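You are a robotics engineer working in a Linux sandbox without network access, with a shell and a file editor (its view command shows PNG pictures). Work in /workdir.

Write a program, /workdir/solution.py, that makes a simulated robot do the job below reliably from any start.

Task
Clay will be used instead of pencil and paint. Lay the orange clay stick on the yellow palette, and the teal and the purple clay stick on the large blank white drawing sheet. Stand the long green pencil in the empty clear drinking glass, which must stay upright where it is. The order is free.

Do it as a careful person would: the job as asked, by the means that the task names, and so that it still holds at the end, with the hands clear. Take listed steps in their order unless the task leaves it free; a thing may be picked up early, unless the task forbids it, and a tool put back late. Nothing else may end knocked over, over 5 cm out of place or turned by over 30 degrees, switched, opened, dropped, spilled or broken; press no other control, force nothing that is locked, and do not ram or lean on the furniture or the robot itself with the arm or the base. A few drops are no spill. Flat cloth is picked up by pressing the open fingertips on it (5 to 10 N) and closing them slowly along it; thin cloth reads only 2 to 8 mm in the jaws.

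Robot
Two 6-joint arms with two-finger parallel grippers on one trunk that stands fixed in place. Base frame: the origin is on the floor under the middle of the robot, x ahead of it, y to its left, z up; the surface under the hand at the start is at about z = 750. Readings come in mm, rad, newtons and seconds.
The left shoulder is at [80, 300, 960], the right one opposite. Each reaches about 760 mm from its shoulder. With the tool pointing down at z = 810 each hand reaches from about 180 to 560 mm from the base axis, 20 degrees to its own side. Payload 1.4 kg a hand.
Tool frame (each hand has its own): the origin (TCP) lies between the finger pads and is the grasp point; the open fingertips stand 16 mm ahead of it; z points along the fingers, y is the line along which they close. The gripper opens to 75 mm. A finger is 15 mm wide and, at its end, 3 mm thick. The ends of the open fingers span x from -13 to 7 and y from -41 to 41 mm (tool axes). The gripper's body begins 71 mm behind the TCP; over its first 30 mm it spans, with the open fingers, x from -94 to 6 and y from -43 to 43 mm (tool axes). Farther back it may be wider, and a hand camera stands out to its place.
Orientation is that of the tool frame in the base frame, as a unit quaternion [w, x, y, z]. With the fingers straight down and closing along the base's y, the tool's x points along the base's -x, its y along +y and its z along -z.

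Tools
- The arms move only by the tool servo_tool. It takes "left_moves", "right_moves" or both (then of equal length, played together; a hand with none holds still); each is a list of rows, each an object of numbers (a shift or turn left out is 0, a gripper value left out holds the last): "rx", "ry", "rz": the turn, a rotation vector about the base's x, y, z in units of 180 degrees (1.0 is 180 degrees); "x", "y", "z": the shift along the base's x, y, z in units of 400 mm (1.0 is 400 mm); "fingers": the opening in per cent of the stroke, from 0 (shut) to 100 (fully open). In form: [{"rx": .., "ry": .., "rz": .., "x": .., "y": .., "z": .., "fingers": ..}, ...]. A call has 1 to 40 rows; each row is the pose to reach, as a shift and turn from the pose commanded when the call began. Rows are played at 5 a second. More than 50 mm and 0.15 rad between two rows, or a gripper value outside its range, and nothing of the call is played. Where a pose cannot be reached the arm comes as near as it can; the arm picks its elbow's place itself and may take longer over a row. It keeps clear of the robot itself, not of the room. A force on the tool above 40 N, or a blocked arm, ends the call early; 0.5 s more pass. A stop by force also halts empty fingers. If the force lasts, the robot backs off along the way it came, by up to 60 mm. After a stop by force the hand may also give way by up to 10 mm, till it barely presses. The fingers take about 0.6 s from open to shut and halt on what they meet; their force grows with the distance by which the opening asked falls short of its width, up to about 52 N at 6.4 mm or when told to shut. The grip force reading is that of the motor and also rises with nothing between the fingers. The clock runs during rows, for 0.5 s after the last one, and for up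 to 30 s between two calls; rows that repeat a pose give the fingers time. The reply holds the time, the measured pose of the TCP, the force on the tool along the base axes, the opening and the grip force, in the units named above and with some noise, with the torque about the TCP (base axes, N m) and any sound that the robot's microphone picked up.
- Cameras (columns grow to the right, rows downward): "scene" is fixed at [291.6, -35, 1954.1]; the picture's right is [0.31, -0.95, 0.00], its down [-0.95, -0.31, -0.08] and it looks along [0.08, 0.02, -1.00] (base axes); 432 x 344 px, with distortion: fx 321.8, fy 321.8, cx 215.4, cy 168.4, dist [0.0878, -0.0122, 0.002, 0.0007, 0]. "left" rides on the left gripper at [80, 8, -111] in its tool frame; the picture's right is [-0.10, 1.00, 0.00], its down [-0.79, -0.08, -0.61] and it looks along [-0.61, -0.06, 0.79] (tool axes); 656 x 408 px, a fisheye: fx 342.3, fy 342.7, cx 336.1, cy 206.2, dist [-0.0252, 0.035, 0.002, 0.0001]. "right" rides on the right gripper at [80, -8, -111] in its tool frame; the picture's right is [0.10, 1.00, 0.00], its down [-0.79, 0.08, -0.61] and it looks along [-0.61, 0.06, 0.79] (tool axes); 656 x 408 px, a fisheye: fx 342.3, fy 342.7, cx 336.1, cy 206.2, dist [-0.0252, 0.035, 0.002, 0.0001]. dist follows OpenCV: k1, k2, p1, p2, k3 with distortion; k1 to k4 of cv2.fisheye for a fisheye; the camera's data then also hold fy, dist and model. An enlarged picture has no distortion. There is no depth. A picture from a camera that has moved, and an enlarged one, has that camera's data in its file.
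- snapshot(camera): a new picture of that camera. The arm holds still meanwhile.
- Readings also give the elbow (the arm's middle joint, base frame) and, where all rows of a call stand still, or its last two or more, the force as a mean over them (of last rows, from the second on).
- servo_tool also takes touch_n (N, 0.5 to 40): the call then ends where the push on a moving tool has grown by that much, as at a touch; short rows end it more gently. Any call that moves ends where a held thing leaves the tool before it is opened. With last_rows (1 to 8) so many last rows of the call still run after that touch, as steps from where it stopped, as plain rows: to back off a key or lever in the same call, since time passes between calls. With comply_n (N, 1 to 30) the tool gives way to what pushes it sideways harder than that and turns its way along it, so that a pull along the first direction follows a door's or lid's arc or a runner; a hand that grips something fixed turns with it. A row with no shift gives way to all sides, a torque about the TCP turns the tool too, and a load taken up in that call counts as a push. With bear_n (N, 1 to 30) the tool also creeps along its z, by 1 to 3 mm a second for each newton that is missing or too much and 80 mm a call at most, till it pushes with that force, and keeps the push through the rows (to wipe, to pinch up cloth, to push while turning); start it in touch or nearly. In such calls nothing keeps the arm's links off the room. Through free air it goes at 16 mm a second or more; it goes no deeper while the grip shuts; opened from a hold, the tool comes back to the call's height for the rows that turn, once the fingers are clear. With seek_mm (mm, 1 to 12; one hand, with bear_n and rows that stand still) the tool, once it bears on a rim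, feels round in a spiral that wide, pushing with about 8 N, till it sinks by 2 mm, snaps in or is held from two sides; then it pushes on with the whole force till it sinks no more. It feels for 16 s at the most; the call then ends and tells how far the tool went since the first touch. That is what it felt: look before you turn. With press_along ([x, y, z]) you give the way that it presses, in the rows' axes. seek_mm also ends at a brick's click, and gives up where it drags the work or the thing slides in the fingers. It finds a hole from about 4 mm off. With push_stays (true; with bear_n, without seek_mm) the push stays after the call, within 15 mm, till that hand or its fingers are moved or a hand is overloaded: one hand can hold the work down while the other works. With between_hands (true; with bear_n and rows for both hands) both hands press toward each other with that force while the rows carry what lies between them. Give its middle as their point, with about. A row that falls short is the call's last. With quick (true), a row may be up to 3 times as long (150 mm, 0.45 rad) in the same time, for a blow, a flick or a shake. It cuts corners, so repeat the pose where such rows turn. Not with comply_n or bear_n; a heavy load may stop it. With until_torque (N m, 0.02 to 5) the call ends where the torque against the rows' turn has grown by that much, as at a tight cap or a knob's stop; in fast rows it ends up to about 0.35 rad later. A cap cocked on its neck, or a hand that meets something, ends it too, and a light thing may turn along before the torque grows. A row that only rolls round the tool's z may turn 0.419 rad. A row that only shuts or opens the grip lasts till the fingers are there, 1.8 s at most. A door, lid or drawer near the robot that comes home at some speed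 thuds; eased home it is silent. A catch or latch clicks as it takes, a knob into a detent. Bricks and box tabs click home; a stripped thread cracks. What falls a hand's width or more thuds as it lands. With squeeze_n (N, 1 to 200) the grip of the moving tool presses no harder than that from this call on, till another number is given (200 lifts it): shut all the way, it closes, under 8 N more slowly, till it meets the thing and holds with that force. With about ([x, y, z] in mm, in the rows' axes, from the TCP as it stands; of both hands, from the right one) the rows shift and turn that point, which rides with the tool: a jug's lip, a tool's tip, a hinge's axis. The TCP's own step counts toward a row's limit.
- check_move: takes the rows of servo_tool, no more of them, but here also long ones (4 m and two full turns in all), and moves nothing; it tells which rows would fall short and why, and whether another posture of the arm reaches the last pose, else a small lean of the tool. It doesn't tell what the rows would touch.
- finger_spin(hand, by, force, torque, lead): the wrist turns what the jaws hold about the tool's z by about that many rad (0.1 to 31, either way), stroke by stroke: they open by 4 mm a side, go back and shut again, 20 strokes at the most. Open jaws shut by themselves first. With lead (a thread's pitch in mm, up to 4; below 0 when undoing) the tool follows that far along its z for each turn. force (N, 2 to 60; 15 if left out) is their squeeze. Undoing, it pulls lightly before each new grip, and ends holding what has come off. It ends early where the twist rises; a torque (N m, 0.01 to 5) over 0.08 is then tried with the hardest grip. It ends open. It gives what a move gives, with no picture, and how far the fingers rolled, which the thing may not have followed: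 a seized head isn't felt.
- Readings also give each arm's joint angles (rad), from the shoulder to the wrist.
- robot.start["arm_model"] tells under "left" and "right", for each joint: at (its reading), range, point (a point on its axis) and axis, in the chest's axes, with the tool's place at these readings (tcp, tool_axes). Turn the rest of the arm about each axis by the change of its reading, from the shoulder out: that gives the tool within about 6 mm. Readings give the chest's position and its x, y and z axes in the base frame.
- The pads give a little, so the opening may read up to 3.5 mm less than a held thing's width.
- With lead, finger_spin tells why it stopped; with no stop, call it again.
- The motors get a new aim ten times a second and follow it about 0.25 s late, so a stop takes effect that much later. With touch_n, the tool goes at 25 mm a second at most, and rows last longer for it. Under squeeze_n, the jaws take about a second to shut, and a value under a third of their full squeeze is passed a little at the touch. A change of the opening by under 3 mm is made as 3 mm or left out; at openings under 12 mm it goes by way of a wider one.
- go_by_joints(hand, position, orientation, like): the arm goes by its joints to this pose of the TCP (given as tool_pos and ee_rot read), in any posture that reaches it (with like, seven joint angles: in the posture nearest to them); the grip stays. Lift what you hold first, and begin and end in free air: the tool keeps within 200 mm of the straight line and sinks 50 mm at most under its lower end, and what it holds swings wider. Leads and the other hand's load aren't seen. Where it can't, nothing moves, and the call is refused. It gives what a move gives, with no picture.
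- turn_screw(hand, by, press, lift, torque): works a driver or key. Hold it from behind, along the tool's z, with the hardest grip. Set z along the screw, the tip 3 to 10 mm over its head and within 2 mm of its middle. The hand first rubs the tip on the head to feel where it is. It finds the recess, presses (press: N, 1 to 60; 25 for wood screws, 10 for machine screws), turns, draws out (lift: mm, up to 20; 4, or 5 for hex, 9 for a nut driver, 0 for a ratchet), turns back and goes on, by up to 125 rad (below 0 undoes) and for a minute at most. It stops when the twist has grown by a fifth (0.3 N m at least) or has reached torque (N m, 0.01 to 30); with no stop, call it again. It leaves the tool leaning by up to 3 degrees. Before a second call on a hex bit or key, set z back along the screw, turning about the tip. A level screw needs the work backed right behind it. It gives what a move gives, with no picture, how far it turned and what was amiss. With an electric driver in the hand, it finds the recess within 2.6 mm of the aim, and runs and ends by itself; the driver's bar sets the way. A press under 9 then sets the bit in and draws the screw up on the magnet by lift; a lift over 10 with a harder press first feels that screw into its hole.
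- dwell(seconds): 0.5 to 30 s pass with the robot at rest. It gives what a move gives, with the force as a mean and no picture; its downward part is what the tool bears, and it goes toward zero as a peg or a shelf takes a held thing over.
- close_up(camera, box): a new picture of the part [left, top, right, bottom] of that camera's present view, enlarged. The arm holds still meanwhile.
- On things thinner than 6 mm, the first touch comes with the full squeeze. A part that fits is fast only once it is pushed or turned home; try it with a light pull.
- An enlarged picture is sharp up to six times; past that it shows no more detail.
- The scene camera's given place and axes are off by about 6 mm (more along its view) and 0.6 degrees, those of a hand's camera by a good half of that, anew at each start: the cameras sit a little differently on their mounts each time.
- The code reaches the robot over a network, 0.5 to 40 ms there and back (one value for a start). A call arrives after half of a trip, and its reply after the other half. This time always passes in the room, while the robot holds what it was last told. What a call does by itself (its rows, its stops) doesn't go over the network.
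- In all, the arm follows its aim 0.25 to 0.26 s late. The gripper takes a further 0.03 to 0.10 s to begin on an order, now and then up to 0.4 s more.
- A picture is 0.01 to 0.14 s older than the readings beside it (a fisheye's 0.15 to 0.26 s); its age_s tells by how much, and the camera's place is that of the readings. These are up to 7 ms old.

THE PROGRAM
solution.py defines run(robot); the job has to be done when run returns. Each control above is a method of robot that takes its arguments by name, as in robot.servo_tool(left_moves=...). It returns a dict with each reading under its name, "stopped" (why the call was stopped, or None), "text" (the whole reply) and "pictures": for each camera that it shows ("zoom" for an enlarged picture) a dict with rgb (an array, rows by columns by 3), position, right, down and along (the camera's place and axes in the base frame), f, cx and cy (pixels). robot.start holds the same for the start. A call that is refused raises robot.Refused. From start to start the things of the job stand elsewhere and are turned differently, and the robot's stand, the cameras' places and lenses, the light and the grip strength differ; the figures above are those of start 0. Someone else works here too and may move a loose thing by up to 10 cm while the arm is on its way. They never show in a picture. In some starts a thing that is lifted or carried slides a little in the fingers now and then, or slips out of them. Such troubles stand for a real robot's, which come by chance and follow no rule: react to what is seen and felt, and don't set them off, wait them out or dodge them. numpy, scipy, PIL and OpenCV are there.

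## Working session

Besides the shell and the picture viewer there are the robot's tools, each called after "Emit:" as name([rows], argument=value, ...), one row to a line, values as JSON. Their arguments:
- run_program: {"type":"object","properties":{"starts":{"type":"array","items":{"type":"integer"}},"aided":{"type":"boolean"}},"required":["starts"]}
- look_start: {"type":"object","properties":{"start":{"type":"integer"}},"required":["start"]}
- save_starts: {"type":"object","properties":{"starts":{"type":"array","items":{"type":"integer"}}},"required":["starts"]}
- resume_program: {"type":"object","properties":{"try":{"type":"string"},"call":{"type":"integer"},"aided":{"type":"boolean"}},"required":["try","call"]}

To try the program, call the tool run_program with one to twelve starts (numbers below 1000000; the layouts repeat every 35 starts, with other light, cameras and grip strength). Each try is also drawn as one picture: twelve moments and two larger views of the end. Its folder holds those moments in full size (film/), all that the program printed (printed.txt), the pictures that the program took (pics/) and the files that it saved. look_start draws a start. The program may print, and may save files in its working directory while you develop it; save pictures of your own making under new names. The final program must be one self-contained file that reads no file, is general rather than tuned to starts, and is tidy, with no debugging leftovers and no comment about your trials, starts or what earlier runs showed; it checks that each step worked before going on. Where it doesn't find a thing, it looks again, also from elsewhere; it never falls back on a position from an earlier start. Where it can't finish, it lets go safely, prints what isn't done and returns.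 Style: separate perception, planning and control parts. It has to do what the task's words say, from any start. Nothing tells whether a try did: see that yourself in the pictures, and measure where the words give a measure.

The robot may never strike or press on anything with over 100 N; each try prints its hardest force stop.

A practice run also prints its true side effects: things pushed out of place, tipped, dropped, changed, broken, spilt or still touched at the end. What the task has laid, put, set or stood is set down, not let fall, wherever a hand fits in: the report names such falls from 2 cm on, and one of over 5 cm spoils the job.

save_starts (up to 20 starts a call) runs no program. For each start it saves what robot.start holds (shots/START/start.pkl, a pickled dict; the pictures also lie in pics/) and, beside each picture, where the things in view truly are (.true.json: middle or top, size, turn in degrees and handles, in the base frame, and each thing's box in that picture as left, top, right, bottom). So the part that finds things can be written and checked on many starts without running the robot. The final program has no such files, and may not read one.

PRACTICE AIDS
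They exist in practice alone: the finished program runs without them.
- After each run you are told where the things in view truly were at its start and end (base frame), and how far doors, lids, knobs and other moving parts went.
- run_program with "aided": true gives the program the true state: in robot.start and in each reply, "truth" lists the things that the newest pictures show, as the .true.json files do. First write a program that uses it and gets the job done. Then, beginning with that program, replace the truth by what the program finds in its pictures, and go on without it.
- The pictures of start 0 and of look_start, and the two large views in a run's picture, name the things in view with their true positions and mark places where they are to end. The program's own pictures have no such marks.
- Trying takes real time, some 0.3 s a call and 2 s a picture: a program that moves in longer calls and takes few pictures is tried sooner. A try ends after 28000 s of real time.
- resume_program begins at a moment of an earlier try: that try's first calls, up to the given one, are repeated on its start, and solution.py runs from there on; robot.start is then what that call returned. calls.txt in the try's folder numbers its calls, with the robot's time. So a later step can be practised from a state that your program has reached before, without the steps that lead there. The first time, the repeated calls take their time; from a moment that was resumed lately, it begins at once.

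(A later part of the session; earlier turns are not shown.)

```bash
cd /workdir && cat src/10_perception.py
```

```text
# ---------------------------------------------------------------- perception

# Lowest and highest hue in degrees, and lowest saturation, once the table is made white.
COLOURS = {"orange": (10, 42, 0.5), "teal": (160, 200, 0.38), "purple": (248, 295, 0.3),
           "green": (105, 158, 0.3), "upright green": (78, 160, 0.22), "yellow": (48, 75, 0.35)}
SHEET_SLOPE = 0.002
WORKSPACE = ((100.0, -600.0), (860.0, 760.0))


class Picture:
    """A white-balanced camera picture with its geometry and a mask of what the robot itself hides."""

    def __init__(self, data, shift=0.0):
        self.position = np.array(data["position"], float) + shift
        self.axes = np.array([data["right"], data["down"], data["along"]], float)
        self.focal = np.array([data["f"], data.get("fy", data["f"])])
        self.middle = np.array([data["cx"], data["cy"]])
        self.fisheye = data.get("model") == "fisheye"
        self.dist = np.array(data.get("dist", np.zeros(5)), float)
        rgb = np.asarray(data["rgb"], np.float32)
        lightness = rgb.min(2)
        white = np.median(rgb[lightness >= np.percentile(lightness, 75)], 0)
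        self.rgb = rgb / np.maximum(white, 1)
        self.size = np.array(rgb.shape[1::-1])
        self.hidden = np.zeros(rgb.shape[:2], np.uint8)

    def project(self, points):
        local = (points - self.position) @ self.axes.T
        k = self.dist
        if self.fisheye:
            angle = np.arctan2(norm(local[..., :2]), local[..., 2])[..., None]
            flat = unit(local[..., :2]) * angle * np.polyval([*k[::-1], 1], angle ** 2)
        else:
            flat = local[..., :2] / np.maximum(local[..., 2:], 1e-3)
            square = np.minimum((flat ** 2).sum(-1, keepdims=True), 2.0)
            skew = k[[3, 2]]
            flat = flat * (np.polyval([k[4], k[1], k[0], 1], square) + 2 * (flat @ skew)[..., None]) + square * skew
        return np.clip(self.middle + self.focal * flat, -1e4, 1e4)

    def shows(self, points, border=0):
        pixels = self.project(points)
        return ((pixels >= border) & (pixels <= self.size - 1 - border)).all(-1)

    def box_at(self, pixel, zoom):
        """The part of the picture round that pixel, as close_up takes it."""
        size = self.size / zoom
        low = np.clip(pixel - size / 2, 0, self.size - size)
        return [int(v) for v in (*low, *(low + size))]

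    def hide_balls(self, centres, radii):
        sizes = radii * self.focal[0] / np.maximum((centres - self.position) @ self.axes[2], 50)
        for pixel, size in zip(self.project(centres), sizes):
            cv2.circle(self.hidden, (int(pixel[0]), int(pixel[1])), int(size), 1, -1)

    def outline(self, points):
        hull = cv2.convexHull(self.project(points).astype(np.int32))
        return cv2.fillConvexPoly(np.zeros_like(self.hidden), hull, 1)

    def hide_gripper(self, parts):
        """Hide the dark pixels on and near the given convex parts."""
        near = cv2.dilate(np.max([self.outline(part) for part in parts], 0), np.ones((31, 31), np.uint8))
        smooth = cv2.blur(self.rgb, (3, 3))
        dark = (smooth.max(2) < 0.6) & (np.ptp(smooth, axis=2) < 0.14)
        self.hidden |= cv2.dilate(near & dark, np.ones((5, 5), np.uint8))


def colour_mask(rgb, colour):
    low, high, saturation = COLOURS[colour]
    hue, sat, value = cv2.split(cv2.cvtColor(rgb, cv2.COLOR_RGB2HSV))
    return (hue > low) & (hue < high) & (sat > saturation) & (value > 0.25)


def disc(radius):
    return cv2.getStructuringElement(cv2.MORPH_ELLIPSE, (2 * int(round(radius)) + 1,) * 2)


def blank_mask(rgb):
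    """Where the surface is as white as the table or the sheet."""
    smooth = cv2.blur(rgb, (3, 3))
    return (smooth.min(2) > 0.72) & (np.ptp(smooth, axis=2) < 0.12)


def onto_plane(camera, points, z):
    """Where the camera's rays through the points meet a level plane."""
    return camera + (points - camera) * (z - camera[2]) / (points[..., 2:] - camera[2])


class TopView:
    """A level plane seen from above, pieced together from pictures."""

    def __init__(self, low, high, z, step):
        self.grid, self.step = Grid(np.array([low[0], low[1], z], float), step), step
        self.shape = tuple(np.ceil((np.array(high[:2]) - low[:2]) / step).astype(int))
        self.rgb = np.ones(self.shape + (3,), np.float32)
        self.slope = np.zeros(self.shape + (2,), np.float32)
        self.weight = np.zeros(self.shape, np.float32)

    @classmethod
    def around(cls, point, half, step, picture):
        view = cls(point - half, point + half, point[2], step)
        view.add(picture)
        return view

    @property
    def seen(self):
        return self.weight > 0

    def sees(self, points):
        return self.grid.sample(self.seen, points)

    def points(self, mask):
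        return self.grid.point(np.argwhere(mask))

    def mask(self, colour):
        return colour_mask(self.rgb, colour) & self.seen

    def add(self, picture):
        """Take over the cells that lie nearer to the middle of this picture than of the earlier ones."""
        cells = np.moveaxis(np.indices(self.shape), 0, -1)
        shown = cells[::8, ::8][picture.shows(self.grid.point(cells[::8, ::8]))]
        if not len(shown):
            return
        window = tuple(slice(max(low - 8, 0), high + 9) for low, high in zip(shown.min(0), shown.max(0)))
        pixels = picture.project(self.grid.point(cells[window])).astype(np.float32)
        rgb = cv2.remap(picture.rgb, pixels, None, cv2.INTER_LINEAR, borderMode=cv2.BORDER_REPLICATE)
        clear = cv2.remap(1 - picture.hidden, pixels, None, cv2.INTER_NEAREST) > 0
        inside = np.minimum(pixels, picture.size - 1 - pixels).min(-1)
        weight = np.minimum(cv2.distanceTransform(clear.astype(np.uint8), cv2.DIST_L2, 3), inside - 1)
        better = weight > self.weight[window]
        self.rgb[window][better], self.weight[window][better] = rgb[better], weight[better]
        self.slope[window][better] = self._faint_slope(rgb, weight > 0)[better]

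    def _faint_slope(self, rgb, valid):
        """The relative change of brightness per mm on white surfaces, zero elsewhere."""
        light = cv2.GaussianBlur(np.log(rgb[..., :2].mean(2) + 0.01), (0, 0), 2.0 / self.step)
        plain = cv2.erode((blank_mask(rgb) & valid).astype(np.uint8), disc(6 / self.step))
        return np.stack(np.gradient(light, self.step), -1) * plain[..., None]


def bar_kernel(length, width, angle, step):
    """Weights for the inside of a turned rectangle and for a band round it."""
    half = int((length / 2 + 12) / step)
    offsets = Grid(np.array([-half, -half, 0]) * step, step).point(np.moveaxis(np.indices((2 * half + 1,) * 2), 0, -1))
    distance = Bar(np.zeros(3), heading(angle), (length, width)).distance(offsets)
    return [(part / part.sum()).astype(np.float32) for part in (distance <= 0, (distance > 4) & (distance < 10))]


def match_bar(mask, seen, length, width, angle, step):
    """Score and cell of the rectangle that the mask fills best and overflows least."""
    inside, band = bar_kernel(length, width, angle, step)
    filled = mask.astype(np.float32)
    evidence = filled - 0.5 * (seen & ~mask).astype(np.float32)
    score = (cv2.filter2D(evidence, -1, inside, borderType=cv2.BORDER_CONSTANT)
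             - cv2.filter2D(filled, -1, 1.5 * band, borderType=cv2.BORDER_CONSTANT))
    return score.max(), np.array(np.unravel_index(score.argmax(), score.shape))


def main_axis(points):
    return np.linalg.eigh(np.cov(points.T))[1][:, -1]


def coloured_length(size):
    return PENCIL_GREEN if size == PENCIL_SIZE else size[0]


def find_bar(view, colour, least_score=0.5, near=None):
    """The stick of that colour, lying flat or on edge, or the pencil for green."""
    sizes = [PENCIL_SIZE] if colour == "green" else [STICK_SIZE, STICK_ON_EDGE]
    length, mask = coloured_length(sizes[0]), view.mask(colour)
    labels, _ = ndimage.label(cv2.dilate(mask.astype(np.uint8), disc(2 / view.step)))
    best, pad = (least_score, None), int(0.6 * length / view.step)
    for label, box in enumerate(ndimage.find_objects(labels), 1):
        cells = np.argwhere((labels[box] == label) & mask[box])
        if not 0.2 < len(cells) * view.step ** 2 / (length * sizes[0][1]) < 5:
            continue
        window = tuple(slice(max(side.start - pad, 0), side.stop + pad) for side in box)
        angles = azimuth_of(main_axis(cells)) + np.radians([0, 1.5, -1.5, 4, -4, 8, -8, 15, -15, 25, -25, 40, -40])
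        for size, angle in product(sizes, angles):
            score, cell = match_bar(mask[window], view.seen[window], length, size[1], angle, view.step)
            if score > best[0]:
                best = (score, Bar(view.grid.point(cell + [side.start for side in window]), heading(angle), size))
    return best[1] and fit_bar(view, view.points(mask), best[1], near)


def fit_bar(view, points, rough, near):
    """The bar that fits the coloured points, placed by its visible ends, or by the one nearest to a given point."""
    length = coloured_length(rough.size)
    points = points[replace(rough, size=(1.1 * length, rough.size[1])).distance(points) < 5]
    centre, axis = points.mean(0), main_axis(points)
    ends = [centre + sign * axis * np.percentile(sign * (points - centre) @ axis, 99.5) for sign in (1, -1)]
    ends = [end for end in ends if view.sees(end + 6 * unit(end - centre))]
    if ends and near is not None:
        ends = [min(ends, key=lambda end: norm(end - near))]
    if ends:
        centre = np.mean([end - unit(end - centre) * length / 2 for end in ends], 0)
    return Bar(centre, axis, rough.size)


def find_pencil_end(picture, pencil):
    """The lower end of the green of a pencil that is held roughly as given, its axis pointing down."""
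    expected = pencil.at(PENCIL_GREEN / 2)
    view = TopView.around(expected, 110, 0.7, picture)
    mask = view.mask("upright green")
    shaft = onto_plane(picture.position, pencil.at(np.linspace(-0.5, 0.5, 12) * PENCIL_GREEN), expected[2])
    labels, count = ndimage.label(cv2.dilate(mask.astype(np.uint8), disc(1.5 / view.step)))
    blobs = [view.points((labels == label) & mask) for label in range(1, count + 1)]
    blobs = [blob for blob in blobs if len(blob) * view.step ** 2 > 30]
    if not blobs:
        return None
    blob = min(blobs, key=lambda points: norm(points[:, None] - shaft).min(1).mean() - np.sqrt(len(points)) * view.step)
    along = (blob - shaft[0]) @ unit(blob.mean(0) - shaft[0] + shaft[-1] - shaft[0])
    end = blob[along > np.percentile(along, 99) - 0.8 * PENCIL_SIZE[1]].mean(0)
    return end if norm(end - expected) < 60 else None


def pencil_stands_in(view, glass):
    """Whether green leans over the glass's rim, and reaches no farther out than a pencil that stands in it."""
    mask = view.mask("upright green")
    labels, _ = ndimage.label(cv2.dilate(mask.astype(np.uint8), disc(5 / view.step)))
    touching = np.unique(view.grid.sample(labels, glass.rim_points(64)))
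    distances = norm(view.points(mask & np.isin(labels, touching[touching > 0])) - glass.rim)
    return len(distances) * view.step ** 2 > 60 and distances.max() < 3 * glass.radius


def is_free(view, stick, colour):
    """Whether the surface round the place meant for a held stick looks like its goal: yellow, or white."""
    cells = view.grid.point(np.moveaxis(np.indices(view.shape), 0, -1))
    held = cv2.dilate(view.mask(colour).astype(np.uint8), disc(4 / view.step)) > 0
    near = (stick.distance(cells) < 20) & view.seen & ~held
    if GOALS[colour] == "palette":
        fitting = view.mask("yellow")
    else:
        fitting = (view.rgb.min(2) > 0.35) & (np.ptp(view.rgb, axis=2) < 0.2)
    return (near & ~fitting).sum() <= 0.15 * near.sum()


def area_of(view, mask, z):
    mask = np.pad(mask > 0, 1)
    depth = (ndimage.distance_transform_edt(mask) - ndimage.distance_transform_edt(~mask))[1:-1, 1:-1]
    return Area(Grid(view.grid.corner * LEVEL + z * UP, view.step), depth * view.step)


def find_palette(view):
    yellow = cv2.morphologyEx(view.mask("yellow").astype(np.uint8), cv2.MORPH_CLOSE, disc(3 / view.step))
    labels, count = ndimage.label(yellow)
    if not count:
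        return None
    mask = (labels == 1 + np.bincount(labels.ravel())[1:].argmax()).astype(np.uint8)
    mask = ndimage.binary_fill_holes(cv2.morphologyEx(mask, cv2.MORPH_CLOSE, disc(13 / view.step)))
    palette = area_of(view, mask, TABLE_Z + PALETTE_HEIGHT)
    return palette if palette.depth.max() > 55 else None


def find_clutter(view):
    """Low things that a fingertip should not come down on: the palette and whatever is large and dark."""
    solid = ((view.rgb.max(2) < 0.5) & view.seen) | view.mask("yellow")
    return area_of(view, cv2.morphologyEx(solid.astype(np.uint8), cv2.MORPH_OPEN, disc(8 / view.step)), TABLE_Z)


def ridges(layer, axis, apart=3):
    """How far each cell rises above both its neighbours along that axis."""
    return np.maximum(layer - np.maximum(np.maximum(np.roll(layer, apart, axis), np.roll(layer, -apart, axis)), 0), 0)


def sheet_scores(slope, marked, allowed, angle, step):
    """For sheets turned by the angle: how well the edges stand out, on a grid turned likewise, and its mapping."""
    side = int(np.hypot(*marked.shape))
    along, across = heading(angle)[:2], heading(angle + np.pi / 2)[:2]
    mapping = np.column_stack([along, across, (np.array(marked.shape) - 1) / 2 - (along + across) * (side - 1) / 2])

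    def turned(layer, box, outside=0.0):
        layer = cv2.warpAffine(layer.astype(np.float32), mapping[::-1][:, [1, 0, 2]], (side, side),
                               flags=cv2.INTER_LINEAR | cv2.WARP_INVERSE_MAP, borderValue=outside)
        return cv2.blur(layer, box[::-1])

    length, width = (int(round(size / step / 2)) for size in SHEET_SIZE)
    ends = turned(np.clip(slope @ along / SHEET_SLOPE, -1, 1), (2, 2 * width))
    sides = turned(np.clip(slope @ across / SHEET_SLOPE, -1, 1), (2 * length, 2))
    edges = np.stack([np.roll(ridges(ends, 0), length, 0), np.roll(ridges(-ends, 0), -length, 0),
                      np.roll(ridges(sides, 1), width, 1), np.roll(ridges(-sides, 1), -width, 1)])
    clutter = turned(marked, (2 * length, 2 * width), outside=1.0)
    score = (edges.sum(0) - 0.7 * edges.max(0)) / 3.3 - np.maximum(clutter - 0.08, 0)
    return score * turned(allowed, (1, 1)), mapping


def find_sheet(view, among, least_score=0.16):
    """The blank rectangle of the sheet's size, not far from the given point, that is brighter than the table."""
    grid = Grid(view.grid.corner * LEVEL + TABLE_Z * UP, 2 * view.step)
    slope, marked = cv2.blur(view.slope, (3, 3))[::2, ::2], (view.seen & ~blank_mask(view.rgb))[::2, ::2]
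    points = grid.point(np.moveaxis(np.indices(marked.shape), 0, -1))
    allowed = norm((points - among) * LEVEL) < 380
    best = (least_score, None)
    for angle in np.radians(np.arange(0, 180, 1.5)):
        scores, mapping = sheet_scores(slope, marked, allowed, angle, grid.step)
        cell = np.unravel_index(scores.argmax(), scores.shape)
        if scores[cell] > best[0]:
            best = (scores[cell], Bar(grid.point(mapping @ [*cell, 1]), heading(angle), SHEET_SIZE))
    return best[1] and Area(grid, -best[1].distance(points))


def find_glass(view, least_score=0.55):
    """The glass, whose rim shows as a thin dark ring in a top view at the rim's height."""
    light = view.rgb.mean(2)
    around = cv2.morphologyEx(light, cv2.MORPH_CLOSE, disc(3.5 / view.step))
    line = np.clip((1 - light / np.maximum(around, 0.4)) / 0.25, 0, 1) * view.seen
    half = int((GLASS_RADIUS + 12) / view.step)
    radii = np.hypot(*np.mgrid[-half:half + 1, -half:half + 1]) * view.step
    best = (least_score, None)
    for radius in GLASS_RADIUS + np.array([-3.0, -2.0, -1.0, 0.0, 1.0]):
        ring = np.clip(1.2 - abs(radii - radius) / max(view.step, 1.0), 0, 1).astype(np.float32)
        beside = (abs(abs(radii - radius) - 6) < 2).astype(np.float32)
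        score = cv2.filter2D(line, -1, ring / ring.sum() - beside / beside.sum(), borderType=cv2.BORDER_CONSTANT)
        score /= np.maximum(cv2.filter2D(view.seen.astype(np.float32), -1, ring / ring.sum()), 0.5)
        rim = view.grid.point(np.unravel_index(score.argmax(), score.shape))
        if score.max() > best[0]:
            best = (score.max(), Vessel(rim - GLASS_HEIGHT * UP, GLASS_RADIUS, GLASS_HEIGHT, GLASS_TAPER))
    return best[1]


def find_jugs(view, camera):
    """Things of bluish glass. Their outline is centred on the point at half their height."""
    red, green, blue = cv2.split(cv2.GaussianBlur(view.rgb, (0, 0), 2 / view.step))
    tinted = (green > 1.035 * red) & (blue > 1.035 * red) & (red > 0.7 * green) & (red > 0.35) & view.seen
    solid = ndimage.binary_fill_holes(cv2.morphologyEx(tinted.astype(np.uint8), cv2.MORPH_CLOSE, disc(5 / view.step)))
    labels, count = ndimage.label(cv2.morphologyEx(solid.astype(np.uint8), cv2.MORPH_OPEN, disc(22 / view.step)))
    middles = [onto_plane(camera, view.points(labels == label).mean(0), TABLE_Z + JUG_HEIGHT / 2)
               for label in range(1, count + 1)]
    return [Vessel(middle - JUG_HEIGHT / 2 * UP, JUG_RADIUS + JUG_HANDLE, JUG_HEIGHT) for middle in middles]


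@dataclass(frozen=True)
class Scene:
    """What is known of the table. Bars go by their colour; things that were not found are left out."""
    bars: dict
    areas: dict
    glass: Vessel
    jugs: list
    clutter: Area
    pencil_stands: bool

    @classmethod
    def read(cls, table, rims, camera):
        """From top views at the heights of the bars and of the glass's rim."""
        glass = find_glass(rims)
        stands = bool(glass) and pencil_stands_in(rims, glass)
        bars = {colour: find_bar(table, colour) for colour in GOALS if not (stands and colour == "green")}
        scene = cls({colour: bar for colour, bar in bars.items() if bar}, {}, glass,
                    find_jugs(table, camera), find_clutter(table), stands)
        among = scene.landmarks().mean(0) if scene.bars or glass else table.points(table.seen).mean(0)
        areas = {"palette": find_palette(table), "sheet": find_sheet(table, among)}
        return replace(scene, areas={name: area for name, area in areas.items() if area})

    @property
    def complete(self):
        return all(self.has_goal(colour) and (colour in self.bars or self.is_done(colour)) for colour in GOALS)

    def filled_in(self, earlier, sightings):
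        """With the goals and vessels of an earlier look, and bars seen by a hand, where none were found."""
        earlier = earlier or self
        return replace(self, bars={**sightings, **self.bars}, areas={**earlier.areas, **self.areas},
                       glass=self.glass or earlier.glass, jugs=self.jugs or earlier.jugs)

    def covers(self, points):
        """Which of the points lie on or close to a thing of the job."""
        gaps = [bar.distance(points) - 25 for bar in self.bars.values()]
        gaps += [-area.margin(points) - 10 for area in self.areas.values()]
        gaps += [vessel.distance(points) - 50 for vessel in self.vessels()]
        return np.min([np.ones(len(points)), *gaps], 0) < 0

    def landmarks(self):
        points = [bar.centre for bar in self.bars.values()] + [area.middle for area in self.areas.values()]
        return np.reshape(points + ([self.glass.foot] if self.glass else []), (-1, 3))

    def vessels(self):
        """The tall things, the glass with room for a pencil that leans out of it."""
        if not self.glass:
            return self.jugs
        if self.pencil_stands:
            return [*self.jugs, Vessel(self.glass.foot, 1.8 * GLASS_RADIUS, GLASS_FLOOR + PENCIL_SIZE[0])]
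        return [*self.jugs, self.glass]

    def has_goal(self, colour):
        return bool(self.glass) if colour == "green" else GOALS[colour] in self.areas

    def is_done(self, colour):
        if colour == "green":
            return self.pencil_stands
        if colour not in self.bars or not self.has_goal(colour):
            return False
        return self.areas[GOALS[colour]].margin(self.bars[colour].points()).min() > STICK_SIZE[1] / 2

    def gap_to_others(self, points, colour):
        """The level distance from the other bars and from the edges of low clutter."""
        gaps = [bar.distance(points) for other, bar in self.bars.items() if other != colour]
        return np.min([abs(self.clutter.margin(points)), *gaps], 0)

    def shifted(self, shift):
        return Scene({colour: bar.shifted(shift) for colour, bar in self.bars.items()},
                     {name: area.shifted(shift) for name, area in self.areas.items()},
                     self.glass and self.glass.shifted(shift), [jug.shifted(shift) for jug in self.jugs],
                     self.clutter.shifted(shift), self.pencil_stands)


class Eyes:
    """Takes the pictures. The scene camera's given place is corrected by a shift that the hands' cameras reveal."""

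    def __init__(self, robot, hands):
        self.robot, self.hands, self.shift = robot, hands, np.zeros(3)

    @property
    def overview(self):
        return Picture(self.robot.start["pictures"]["scene"], self.shift)

    def workspace(self):
        """Points on the table that the hands may reach and the scene camera can show."""
        x, y = combinations(np.arange(WORKSPACE[0][0] + 90, WORKSPACE[1][0] - 80, 30.0),
                            np.arange(WORKSPACE[0][1] + 60, WORKSPACE[1][1] - 60, 30.0))
        points, overview = np.stack([x, y, np.full_like(x, TABLE_Z)], -1), self.overview
        behind_plate = box_distance(onto_plane(overview.position, points, PLATE[1, 2]), PLATE) < 12
        return points[overview.shows(points, border=4) & ~behind_plate]

    def _enlarge(self, pixel, zoom):
        reply = self.robot.close_up(camera="scene", box=self.overview.box_at(pixel, zoom))
        picture = Picture(reply["pictures"]["zoom"], self.shift)
        picture.hidden |= picture.outline(np.array(list(product(*(PLATE + [[-5], [5]]).T))))
        return picture

    def _without_arms(self, picture, margin):
        for hand in self.hands:
            centres, radii = hand.balls(hand.arm.hand_balls(hand.gap))
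            picture.hide_balls(centres, radii + margin)
        return picture

    def close_up(self, point, zoom):
        return self._without_arms(self._enlarge(self.overview.project(point), zoom), 8)

    def close_ups(self, points):
        """Enlarged parts of the scene camera's view that together show the points."""
        overview = self.overview
        middles = np.stack(combinations(*[[0.2, 0.5, 0.8]] * 2), -1) * overview.size
        needed = np.unique(norm((overview.project(points)[:, None] - middles) / overview.size).argmin(1))
        return [self._without_arms(self._enlarge(middle, 2.5), 14) for middle in middles[needed]]

    def from_hand(self, hand):
        picture = Picture(self.robot.snapshot(camera=hand.name)["pictures"][hand.name])
        fingers = hand.arm.finger_points(hand.gap)
        picture.hide_gripper([hand.pose.p + finger @ hand.pose.R.T for finger in fingers])
        return picture
```

```bash
cd /workdir && cat src/20_arm.py src/21_planning.py
```

```text
# ---------------------------------------------------------------- planning: the arm

# Cuts through a finger in the tool frame: z, lowest x, highest x, thickness.
FINGER_SECTIONS = ((16, -13, 7, 3), (0, -22, 7, 7), (-16, -34, 8, 12), (-32, -46, 8, 18), (-46, -86, 9, 25),
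                   (-60, -88, 10, 30))
FINGERTIP = np.array([[-13.0, 0.0, 16.0], [7.0, 0.0, 16.0]])
PINCH = np.array([-3.0, 0.0, 11.0])
# Balls along the arm: link, share of its length, radius.
ARM_BALLS = ([(0, share, 45) for share in (0.4, 0.6, 0.8)] + [(1, 0.0, 55)]
             + [(1, share, 42) for share in (0.2, 0.4, 0.6, 0.8)]
             + [(2, 0.0, 48), (2, 0.5, 45), (3, 0.0, 38), (3, 0.5, 36), (3, 1.0, 36)])
# A few balls (x, y, z, radius) that enclose the whole hand.
HAND_HULL = np.array([[-10, 0, -15, 58], [-44, 0, -70, 85], [-44, 0, -130, 45], [20, 0, -125, 30], [80, 0, -122, 35]])


class Arm:
    """Kinematics and shape of one arm.

    A posture holds the azimuth, the upper arm's dip, the elbow's bend and the wrist's pitch, swing and roll.
    Points in the arm's vertical plane are complex numbers: radius + 1j * height.
    """

    def __init__(self, start, hand):
        model = start["arm_model"][hand]
        used = [i for i, (low, high) in enumerate(model["range"]) if high > low]
        chest = np.array(start["chest axes"]).T
        joints = np.array(model["point"])[used] @ chest.T + start["chest position"]
        axes = np.array(model["axis"])[used] @ chest.T
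        tool = Pose(chest @ model["tcp"] + start["chest position"], chest @ np.array(model["tool_axes"]).T)
        self.hand = hand
        self.side = 1.0 if hand == "left" else -1.0
        self.base = joints[0] * LEVEL
        self.wrist = tool.to_tool(joints[5] + axes[5] * ((joints[4] - joints[5]) @ axes[5]))
        azimuth, wrist, pitch, _, _ = self._wrist_angles(tool)
        self.shoulder, elbow, knuckle = (joints[1:4] - self.base) @ heading(azimuth) + 1j * joints[1:4, 2]
        self.upper, self.fore = abs(elbow - self.shoulder), abs(knuckle - elbow)
        self.link = (wrist - knuckle) * np.exp(-1j * pitch)
        signs = np.sign([axes[0, 2], 1, 1, 1, -axes[4] @ tool.R[:, 0], axes[5] @ tool.R[:, 2]])
        travel = np.array(model["range"])[used] - np.array(model["at"])[used, None]
        self.limits = np.sort(self._solve(tool)[0][:, None] + signs[:, None] * travel)

    def _wrist_angles(self, pose):
        wrist = pose.to_base(self.wrist) - self.base
        azimuth = azimuth_of(wrist)
        out, fingers = heading(azimuth), pose.R[..., 2]
        swing = np.arcsin(np.clip((fingers * np.cross(UP, out)).sum(-1), -1, 1))
        pitch = np.arctan2((fingers * out).sum(-1), -fingers[..., 2])
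        hinge = out * np.cos(pitch)[..., None] + UP * np.sin(pitch)[..., None]
        roll = np.arctan2((hinge * pose.R[..., 1]).sum(-1), -(hinge * pose.R[..., 0]).sum(-1))
        return azimuth, norm(wrist[..., :2]) + 1j * wrist[..., 2], pitch, swing, roll

    def _solve(self, pose):
        azimuth, wrist, pitch, swing, roll = self._wrist_angles(pose)
        span = wrist - self.link * np.exp(1j * pitch) - self.shoulder
        cosine = (abs(span) ** 2 - self.upper ** 2 - self.fore ** 2) / (2 * self.upper * self.fore)
        bend = np.arccos(np.clip(cosine, -1, 1))
        rise = np.angle(span) + np.arctan2(self.fore * np.sin(bend), self.upper + self.fore * np.cos(bend))
        return np.stack([azimuth, -rise, bend, rise - bend - pitch, swing, roll], -1), abs(cosine) < 1

    def posture(self, pose):
        return self._solve(pose)[0]

    def slack(self, posture):
        """The angle left to the nearest joint limit, to the stretched elbow or to the wrist's singularity."""
        to_limit = np.minimum(posture - self.limits[:, 0], self.limits[:, 1] - posture).min(-1)
        return np.minimum(to_limit, np.minimum(posture[..., 2] - 0.3, 1.4 - abs(posture[..., 4])))

    def reach(self, pose):
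        """The slack at these poses; negative where they are out of reach."""
        posture, solved = self._solve(pose)
        return np.where(solved, self.slack(posture), -1.0)

    def _chain(self, posture):
        azimuth, dip, bend, flex = np.moveaxis(posture[..., :4], -1, 0)
        pitch = -dip - bend - flex
        elbow = self.shoulder + self.upper * np.exp(-1j * dip)
        knuckle = elbow + self.fore * np.exp(-1j * (dip + bend))
        wrist = knuckle + self.link * np.exp(1j * pitch)
        plane = np.stack([self.shoulder + 0 * elbow, elbow, knuckle, wrist, wrist + 70 * np.exp(1j * pitch)], -1)
        return self.base + plane.real[..., None] * heading(azimuth)[..., None, :] + plane.imag[..., None] * UP, pitch

    def pose(self, posture):
        chain, pitch = self._chain(posture)
        R = (turn_about("z", posture[..., 0]) @ turn_about("y", -pitch) @ turn_about("x", posture[..., 4])
             @ TOOL_DOWN @ turn_about("z", posture[..., 5]))
        return Pose(chain[..., 3, :] - R @ self.wrist, R)

    @staticmethod
    def finger_points(gap):
        """For each finger, points on its faces in the tool frame."""
        return np.array([[(x, side * (gap / 2 + y), z) for z, back, front, thick in FINGER_SECTIONS for y in (0, thick)
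                          for x in np.linspace(back, front, 2 + int((front - back) / 22))] for side in (-1, 1)])

    def hand_balls(self, gap, load=None):
        """Rows (x, y, z, radius) in the tool frame that outline the hand, its camera and a bar that it holds."""
        balls = [(*point, 0) for point in self.finger_points(gap).reshape(-1, 3)]
        balls += [(x, y, z, 0) for x, y, z in product(np.linspace(-98, 10, 5), (-45, 0, 45), (-62, -90))]
        balls += [(-44, 0, z, 31) for z in (-105, -135)] + [(-86, 0, -98, 16)]
        balls += [(x, self.side * x / 10, -125, 6) for x in (0, 20, 40, 60)] + [(87, self.side * 8, -122, 17)]
        if load:
            balls += [(*point, load.size[2] / 2) for point in load.points(int(load.size[0] / 12))]
        return np.array(balls, float)

    def balls(self, posture, in_tool):
        """Centres and radii of the given balls in the tool frame, followed by balls along the arm's links."""
        chain, _ = self._chain(posture)
        pose = self.pose(posture)
        hand = pose.p[..., None, :] + in_tool[:, :3] @ np.swapaxes(pose.R, -1, -2)
        link, share, radii = np.array(ARM_BALLS).T
        first, second = chain[..., link.astype(int), :], chain[..., link.astype(int) + 1, :]
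        return np.concatenate([hand, first + (second - first) * share[:, None]], -2), np.r_[in_tool[:, 3], radii]


# ---------------------------------------------------------------- planning: grips, goals and routes

MAST = Vessel(np.array([0.0, 0.0, PLATE[1, 2]]), 40.0, 1000.0)
OWN_LANE, NEAR_THINGS = 430.0, 270.0
LOW_CLUTTER = 20.0
CARRY_HEIGHT = 40.0
HIGH_HOVER, LOW_HOVER = 70.0, 14.0
PENCIL_GRIP, PENCIL_RELEASE = 32.0, 50.0
ABOVE_RIM = 32.0
PARK_HEIGHT = 985.0
LEAST_SLACK = 0.05


def shortfall(value, good, bad, weight=1.0):
    """A cost that is zero at good and beyond, rises to the weight at bad, and is infinite past that."""
    return np.where(value < bad, np.inf, weight * (np.maximum(good - value, 0) / (good - bad)) ** 2)


def sight_gaps(camera, points, centres, radii):
    """For each point, by how much its line of sight to the camera misses the balls."""
    rays = unit(camera - points)[..., None, :, :]
    offsets = centres[..., None, :] - points[..., None, :, :]
    along = np.maximum((offsets * rays).sum(-1, keepdims=True), 0)
    return (norm(offsets - along * rays) - radii[:, None]).min(-2)


def tool_rotation(azimuth, pitch=0.0, roll=0.0):
    """Fingers down and the hand's camera behind them, seen along the azimuth; pitch tips the fingers forward."""
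    return turn_about("z", azimuth) @ turn_about("x", roll) @ turn_about("y", -pitch) @ TOOL_DOWN


def hover(pose, distance):
    """A little higher, and drawn back along the fingers."""
    return pose.shifted(12 * UP - distance * pose.R[..., 2])


def withdrawn(pose):
    """Drawn back level from a pencil that stands in the glass."""
    return pose.shifted(15 * UP - 75 * unit(pose.R[..., 2] * LEVEL))


@dataclass(frozen=True)
class Grip:
    """How the fingers take a bar that lies flat; the hand's camera is on the side away from the bar's axis."""
    slide: float
    pitch: float
    roll: float
    opening: float

    def pose(self, centre, azimuth, surface):
        """The pose with the fingertips level with the surface."""
        R = tool_rotation(azimuth, self.pitch, self.roll)
        p = (centre + np.asarray(self.slide)[..., None] * heading(azimuth) - R @ PINCH) * LEVEL
        return Pose(p + (surface - (R[..., 2, :] @ FINGERTIP.T).min(-1))[..., None] * UP, R)

    def load(self, size):
        """The bar in the tool frame once the fingers have squared it, its axis pointing to the longer end."""
        bar = Bar(size[2] / 2 * UP, heading(0.0 if self.slide < 0 else np.pi), size)
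        return bar.in_tool(replace(self, roll=0.0).pose(np.zeros(3), np.array(0.0), 0.0))


@dataclass(frozen=True)
class Pick:
    cost: float
    colour: str
    hand: str
    bar: Bar
    grip: Grip
    surface: float
    clearance: float

    @property
    def pose(self):
        return self.grip.pose(self.bar.centre, azimuth_of(self.bar.axis), self.surface)

    def is_met_at(self, pose):
        """Whether fingers at that pose stand on both sides of the right part of the bar."""
        miss = pose.to_base(PINCH) - self.pose.to_base(PINCH)
        spare = (self.grip.opening - self.bar.size[1]) / 2
        along = 5.0 if abs(self.grip.slide) > 12 else 10.0
        return abs(miss @ self.bar.axis) < along and abs(miss @ np.cross(UP, self.bar.axis)) < max(spare - 3, 3.5)


@dataclass(frozen=True)
class Stance:
    """How a held pencil stands: the hand's turn round it, and its lean as a rotation vector."""
    azimuth: np.ndarray
    lean: np.ndarray

    def __getitem__(self, index):
        return Stance(self.azimuth[index], self.lean[index])

    def pose(self, load, low_end):
        across = unit(np.cross(load.axis, [0.0, 1.0, 0.0]))
        R = turn(self.lean) @ tool_rotation(self.azimuth) @ np.array([np.cross(across, load.axis), across, load.axis])
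        return Pose(low_end - R @ load.at(load.size[0] / 2), R)

    def above(self, load, glass):
        return self.pose(load, glass.rim + ABOVE_RIM * UP)

    def seated(self, load, glass):
        return self.pose(load, glass.foot + GLASS_FLOOR * UP - np.cross(self.lean, 0.4 * glass.height * UP))


@dataclass(frozen=True)
class Insertion:
    cost: float
    look: Stance
    lower: Stance


@dataclass(frozen=True)
class Goal:
    cost: float
    pose: Pose


def cheapest(costs, poses):
    return Goal(costs.min(), poses[costs.argmin()]) if len(costs) and np.isfinite(costs.min()) else None


class Planner:
    """Plans for one arm while the other stands still. Without a scene, all below a glass's height is taken as solid."""

    def __init__(self, arm, other_balls, camera, scene):
        self.arm, self.other_balls, self.camera, self.scene = arm, other_balls, camera, scene
        self.vessels = [MAST] + (scene.vessels() if scene else [])
        self.landmarks = scene.landmarks() if scene else np.zeros((0, 3))
        self.floor = TABLE_Z + (LOW_CLUTTER if scene and scene.glass else GLASS_HEIGHT + LOW_CLUTTER)

    def clearance(self, centres, radii):
        """From tall things, from the robot itself, and from the unknown space away from the job."""
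        gaps = [vessel.distance(centres) for vessel in self.vessels] + [box_distance(centres, PLATE) + 8]
        gaps += [norm(centres - centre) - radius for centre, radius in zip(*self.other_balls)]
        known = [OWN_LANE - abs(centres[..., 1])] + [NEAR_THINGS - norm((centres - point)[..., :2])
                                                     for point in self.landmarks]
        return (np.min([*gaps, np.max(known, 0)], 0) - radii).min(-1)

    def clearance_at(self, poses, in_tool):
        """The clearance at each of the poses; those out of reach have none."""
        result = np.zeros(len(poses.p))
        reached = self.arm.reach(poses) > 0
        if reached.any():
            result[reached] = self.clearance(*self.arm.balls(self.arm.posture(poses[reached]), in_tool))
        return result

    def reach_cost(self, *poses):
        return shortfall(np.min([self.arm.reach(pose) for pose in poses], 0), 0.4, LEAST_SLACK, 5)

    def picks(self, colour):
        """Ways to take that bar, the cheapest first, one for each pitch and end."""
        bar, picks = self.scene.bars[colour], {}
        reach = bar.size[0] / 2 - PENCIL_GRIP
        slides = [-reach, reach] if colour == "green" else [0.0, -8.0, 8.0, -16.0, 16.0, -24.0, 24.0]
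        sign, slide, pitch, roll = combinations([1.0, -1.0], slides, np.radians([0, -12, -24, 12, 22, 32, 40]),
                                                np.radians([0, -7, 7, -13, 13]))
        palette = self.scene.areas.get("palette")
        surface = palette.z if palette and palette.margin(bar.centre) > 0 else TABLE_Z
        poses = Grip(slide, pitch, roll, 0.0).pose(bar.centre, azimuth_of(sign[:, None] * bar.axis), surface)
        shape_cost = (self.reach_cost(poses, hover(poses, HIGH_HOVER), poses.shifted(CARRY_HEIGHT * UP))
                      + (pitch / 0.6) ** 2 + (roll / (0.06 if colour == "green" else 0.1)) ** 2
                      + (slide / 16) ** 2 * (colour != "green"))
        for margin, margin_cost in ((13.0, 0.0), (9.0, 0.7), (6.0, 2.0)):
            opening = bar.size[1] + 2 * margin
            balls = self.arm.hand_balls(opening)
            clearance = np.minimum(self.clearance_at(poses, balls), self.clearance_at(hover(poses, LOW_HOVER), balls))
            arriving = self.clearance_at(hover(poses, HIGH_HOVER), self.arm.hand_balls(opening + 20))
            tips = [poses.to_base([x, side * (opening / 2 + 2), 16]) for x in (-13, -3, 7) for side in (-1, 1)]
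            tip_room = np.maximum(self.scene.gap_to_others(np.array(tips), colour).min(0), -4)
            costs = (shape_cost + margin_cost + shortfall(clearance, 50, 8, 10) + shortfall(arriving, 60, 15, 6)
                     + shortfall(tip_room, 12, -4, 12))
            for i in np.flatnonzero(np.isfinite(costs)):
                kind = (pitch[i], slide[i] if colour == "green" else 0)
                if kind not in picks or costs[i] < picks[kind].cost:
                    picks[kind] = Pick(costs[i], colour, self.arm.hand, bar.facing(sign[i] * bar.axis),
                                       Grip(slide[i], pitch[i], roll[i], opening), surface, clearance[i])
        return sorted(picks.values(), key=lambda pick: pick.cost)

    def spot(self, pick, area):
        """The pose at which the picked bar lies on the area, well inside it and apart from other things."""
        colour, grip, size, coming_from = pick.colour, pick.grip, pick.bar.size, pick.pose
        centres = area.deep_points(18, max(area.depth.max() - 70, 35))
        index, azimuth = combinations(np.arange(len(centres)), np.radians(np.arange(0, 360, 15)))
        poses = replace(grip, roll=0.0).pose(centres[index], azimuth, area.z)
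        outline = centres[index] + np.linspace(-0.5, 0.5, 5)[:, None, None] * size[0] * heading(azimuth)
        others = [bar.distance(outline).min(0) for other, bar in self.scene.bars.items() if other != colour]
        if area.z == TABLE_Z:
            others.append(-self.scene.clutter.margin(outline).max(0))
        costs = (self.reach_cost(poses, poses.shifted(CARRY_HEIGHT * UP))
                 + shortfall(area.margin(outline).min(0), 70, 20, 6) + sum(shortfall(gap, 50, 22, 5) for gap in others)
                 + norm(poses.p - coming_from.p) / 400 + norm(poses.turn_from(coming_from)) / 4)
        best = np.argsort(costs)[:300]
        clearance = self.clearance_at(poses[best], self.arm.hand_balls(grip.opening))
        return cheapest(costs[best] + shortfall(clearance, 60, 20, 8), poses[best])

    def sight_cost(self, poses, load):
        """What speaks against these poses if the scene camera is to show the pencil's low end and the rim."""
        centres, radii = self.arm.balls(self.arm.posture(poses), self.arm.hand_balls(load.size[1]))
        low_green = poses.to_base(load.at(PENCIL_GREEN / 2))[:, None]
        end_gap = sight_gaps(self.camera, low_green, centres, radii)[:, 0]
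        rim_seen = (sight_gaps(self.camera, self.scene.glass.rim_points(12), centres, radii) > 14).mean(-1)
        return shortfall(end_gap, 32, 13, 5) + shortfall(rim_seen, 0.8, 0.0, 4)

    def insertion(self, load):
        """How to hold the pencil for a look at its low end, and how to lower it into the glass."""
        glass = self.scene.glass
        azimuth, *lean = combinations(np.radians(np.arange(0, 360, 7.5)), *[np.radians([0, -6, 6])] * 2, [0.0])
        stances = Stance(azimuth, np.stack(lean, -1))
        above, seated = stances.above(load, glass), stances.seated(load, glass)
        costs = self.reach_cost(above, seated, withdrawn(seated)) + (norm(stances.lean) / 0.08) ** 2
        for poses, gap in ((above, load.size[1]), (seated, PENCIL_RELEASE), (withdrawn(seated), PENCIL_RELEASE)):
            costs += shortfall(self.clearance_at(poses, self.arm.hand_balls(gap)), 35, 8, 3)
        swing, *more = combinations(np.radians([0, -15, 15]), *[np.radians([0, -10, 10, -20, 20])] * 2, [0.0])
        more, plans = np.stack(more, -1), []
        for i in np.argsort(costs)[:min(14, np.isfinite(costs).sum())]:
            looks = Stance(azimuth[i] + swing, stances.lean[i] + more)
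            poses = looks.above(load, glass)
            total = (costs[i] + self.reach_cost(poses) + self.sight_cost(poses, load) + (norm(more) / 0.22) ** 2
                     + (swing / 0.3) ** 2 + shortfall(self.clearance_at(poses, self.arm.hand_balls(0.0)), 50, 20, 3))
            if np.isfinite(total.min()):
                plans.append(Insertion(total.min(), looks[total.argmin()], stances[i]))
        return min(plans, key=lambda plan: plan.cost, default=None)

    def finish_cost(self, pick):
        """What it costs to bring the bar to its goal after this pick."""
        if pick.colour == "green":
            plan = self.insertion(pick.grip.load(pick.bar.size))
        else:
            plan = self.spot(pick, self.scene.areas[GOALS[pick.colour]])
        return plan.cost if plan else np.inf

    def best_pick(self, colour, to_beat=np.inf):
        """The pick that is cheapest together with what follows it."""
        best = None
        for pick in self.picks(colour):
            if pick.cost >= to_beat:
                break
            cost = pick.cost + self.finish_cost(pick)
            if cost < to_beat:
                best, to_beat = replace(pick, cost=cost), cost
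        return best

    def parking_poses(self, radii):
        radius, azimuth = combinations(radii, np.radians(np.arange(-80, 81, 16)))
        return Pose(self.arm.base + radius[:, None] * heading(azimuth) + PARK_HEIGHT * UP, tool_rotation(azimuth))

    def hiding(self, poses, points):
        """The share of the points that the arm hides from the scene camera."""
        return (sight_gaps(self.camera, points, *self.arm.balls(self.arm.posture(poses), HAND_HULL)) < 12).mean(-1)

    def park(self, points, in_tool):
        """A drawn-in pose that hides few of the points."""
        poses = self.parking_poses([150.0, 210.0])
        costs = (40 * self.hiding(poses, points) + abs(self.arm.posture(poses)[:, 0]) / 3 + self.reach_cost(poses) / 5
                 + shortfall(self.clearance_at(poses, in_tool), 40, 15))
        return cheapest(costs, poses)

    def lookouts(self):
        """Poses from which the hand's camera overlooks the table."""
        poses = self.parking_poses([240.0, 400.0])[::2]
        return poses[(self.arm.reach(poses) > 0.15) & (self.clearance_at(poses, self.arm.hand_balls(FULL_OPENING)) > 35)]

    def route(self, start, goal, in_tool, lift_cost):
        """Three legs of poses (up, across, down) that lead clear of everything, or None."""
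        first, last = self.arm.posture(start), self.arm.posture(goal)
        share = np.linspace(0, 1, 25)[:, None]
        swept = self.arm.pose(first + (last - first) * share)
        way = goal.p - start.p
        inward = unit((self.arm.base - (start.p + goal.p) / 2) * LEVEL)
        sideways = np.cross(UP, unit(way * LEVEL))
        bulges = [np.zeros(3)] + [size * sideways for size in (60, -60, 130, -130)] + [90 * inward, 180 * inward]
        heights = [0.0] + [z for z in (830, 880, 940, 1000, 1060, 1120) if z > min(start.p[2], goal.p[2]) + 15]
        options = []
        for line, bulge, height in product((start.p + way * share, swept.p), bulges, heights):
            up, down = (max(height - end.p[2], 0) * UP for end in (start, goal))
            across = line + up + (down - up) * share + np.sin(np.pi * share) * bulge
            legs = [start.shifted(up * share[::4]), Pose(across, swept.R), goal.shifted(down * share[::-4])]
            length = sum(norm(np.diff(leg.p, axis=0)).sum() for leg in legs)
            options.append((length + lift_cost * (across[:, 2].max() - max(start.p[2], goal.p[2])), legs))
        best = (np.inf, None)
        for cost, legs in sorted(options, key=lambda option: option[0]):
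            if cost >= best[0]:
                break
            cost += self.route_risk(Pose.joined(*legs), in_tool)
            if cost < best[0]:
                best = (cost, legs)
        return best[1]

    def route_risk(self, poses, in_tool):
        """A cost, in mm of way, for coming near to things; infinite if the poses can't be followed."""
        slack, posture = self.arm.reach(poses), self.arm.posture(poses)
        if slack.min() < min(LEAST_SLACK, slack[0] - 0.01) or abs(np.diff(posture, axis=0)).max() > 0.5:
            return np.inf
        centres, radii = self.arm.balls(posture, in_tool)
        clearance = self.clearance(centres, radii)
        height = (centres[..., 2] - radii).min(-1) - self.floor
        if any(gap.min() < min(least, gap[0] - 3, gap[-1] - 3) for gap, least in ((clearance, 20), (height, 12))):
            return np.inf
        risk = sum((np.maximum(lack, 0)) ** 2 for lack in ((55 - clearance) / 15, (0.2 - slack) / 0.1, (16 - height) / 5))
        return risk[1:] @ norm(np.diff(centres, axis=0)).max(-1)
```

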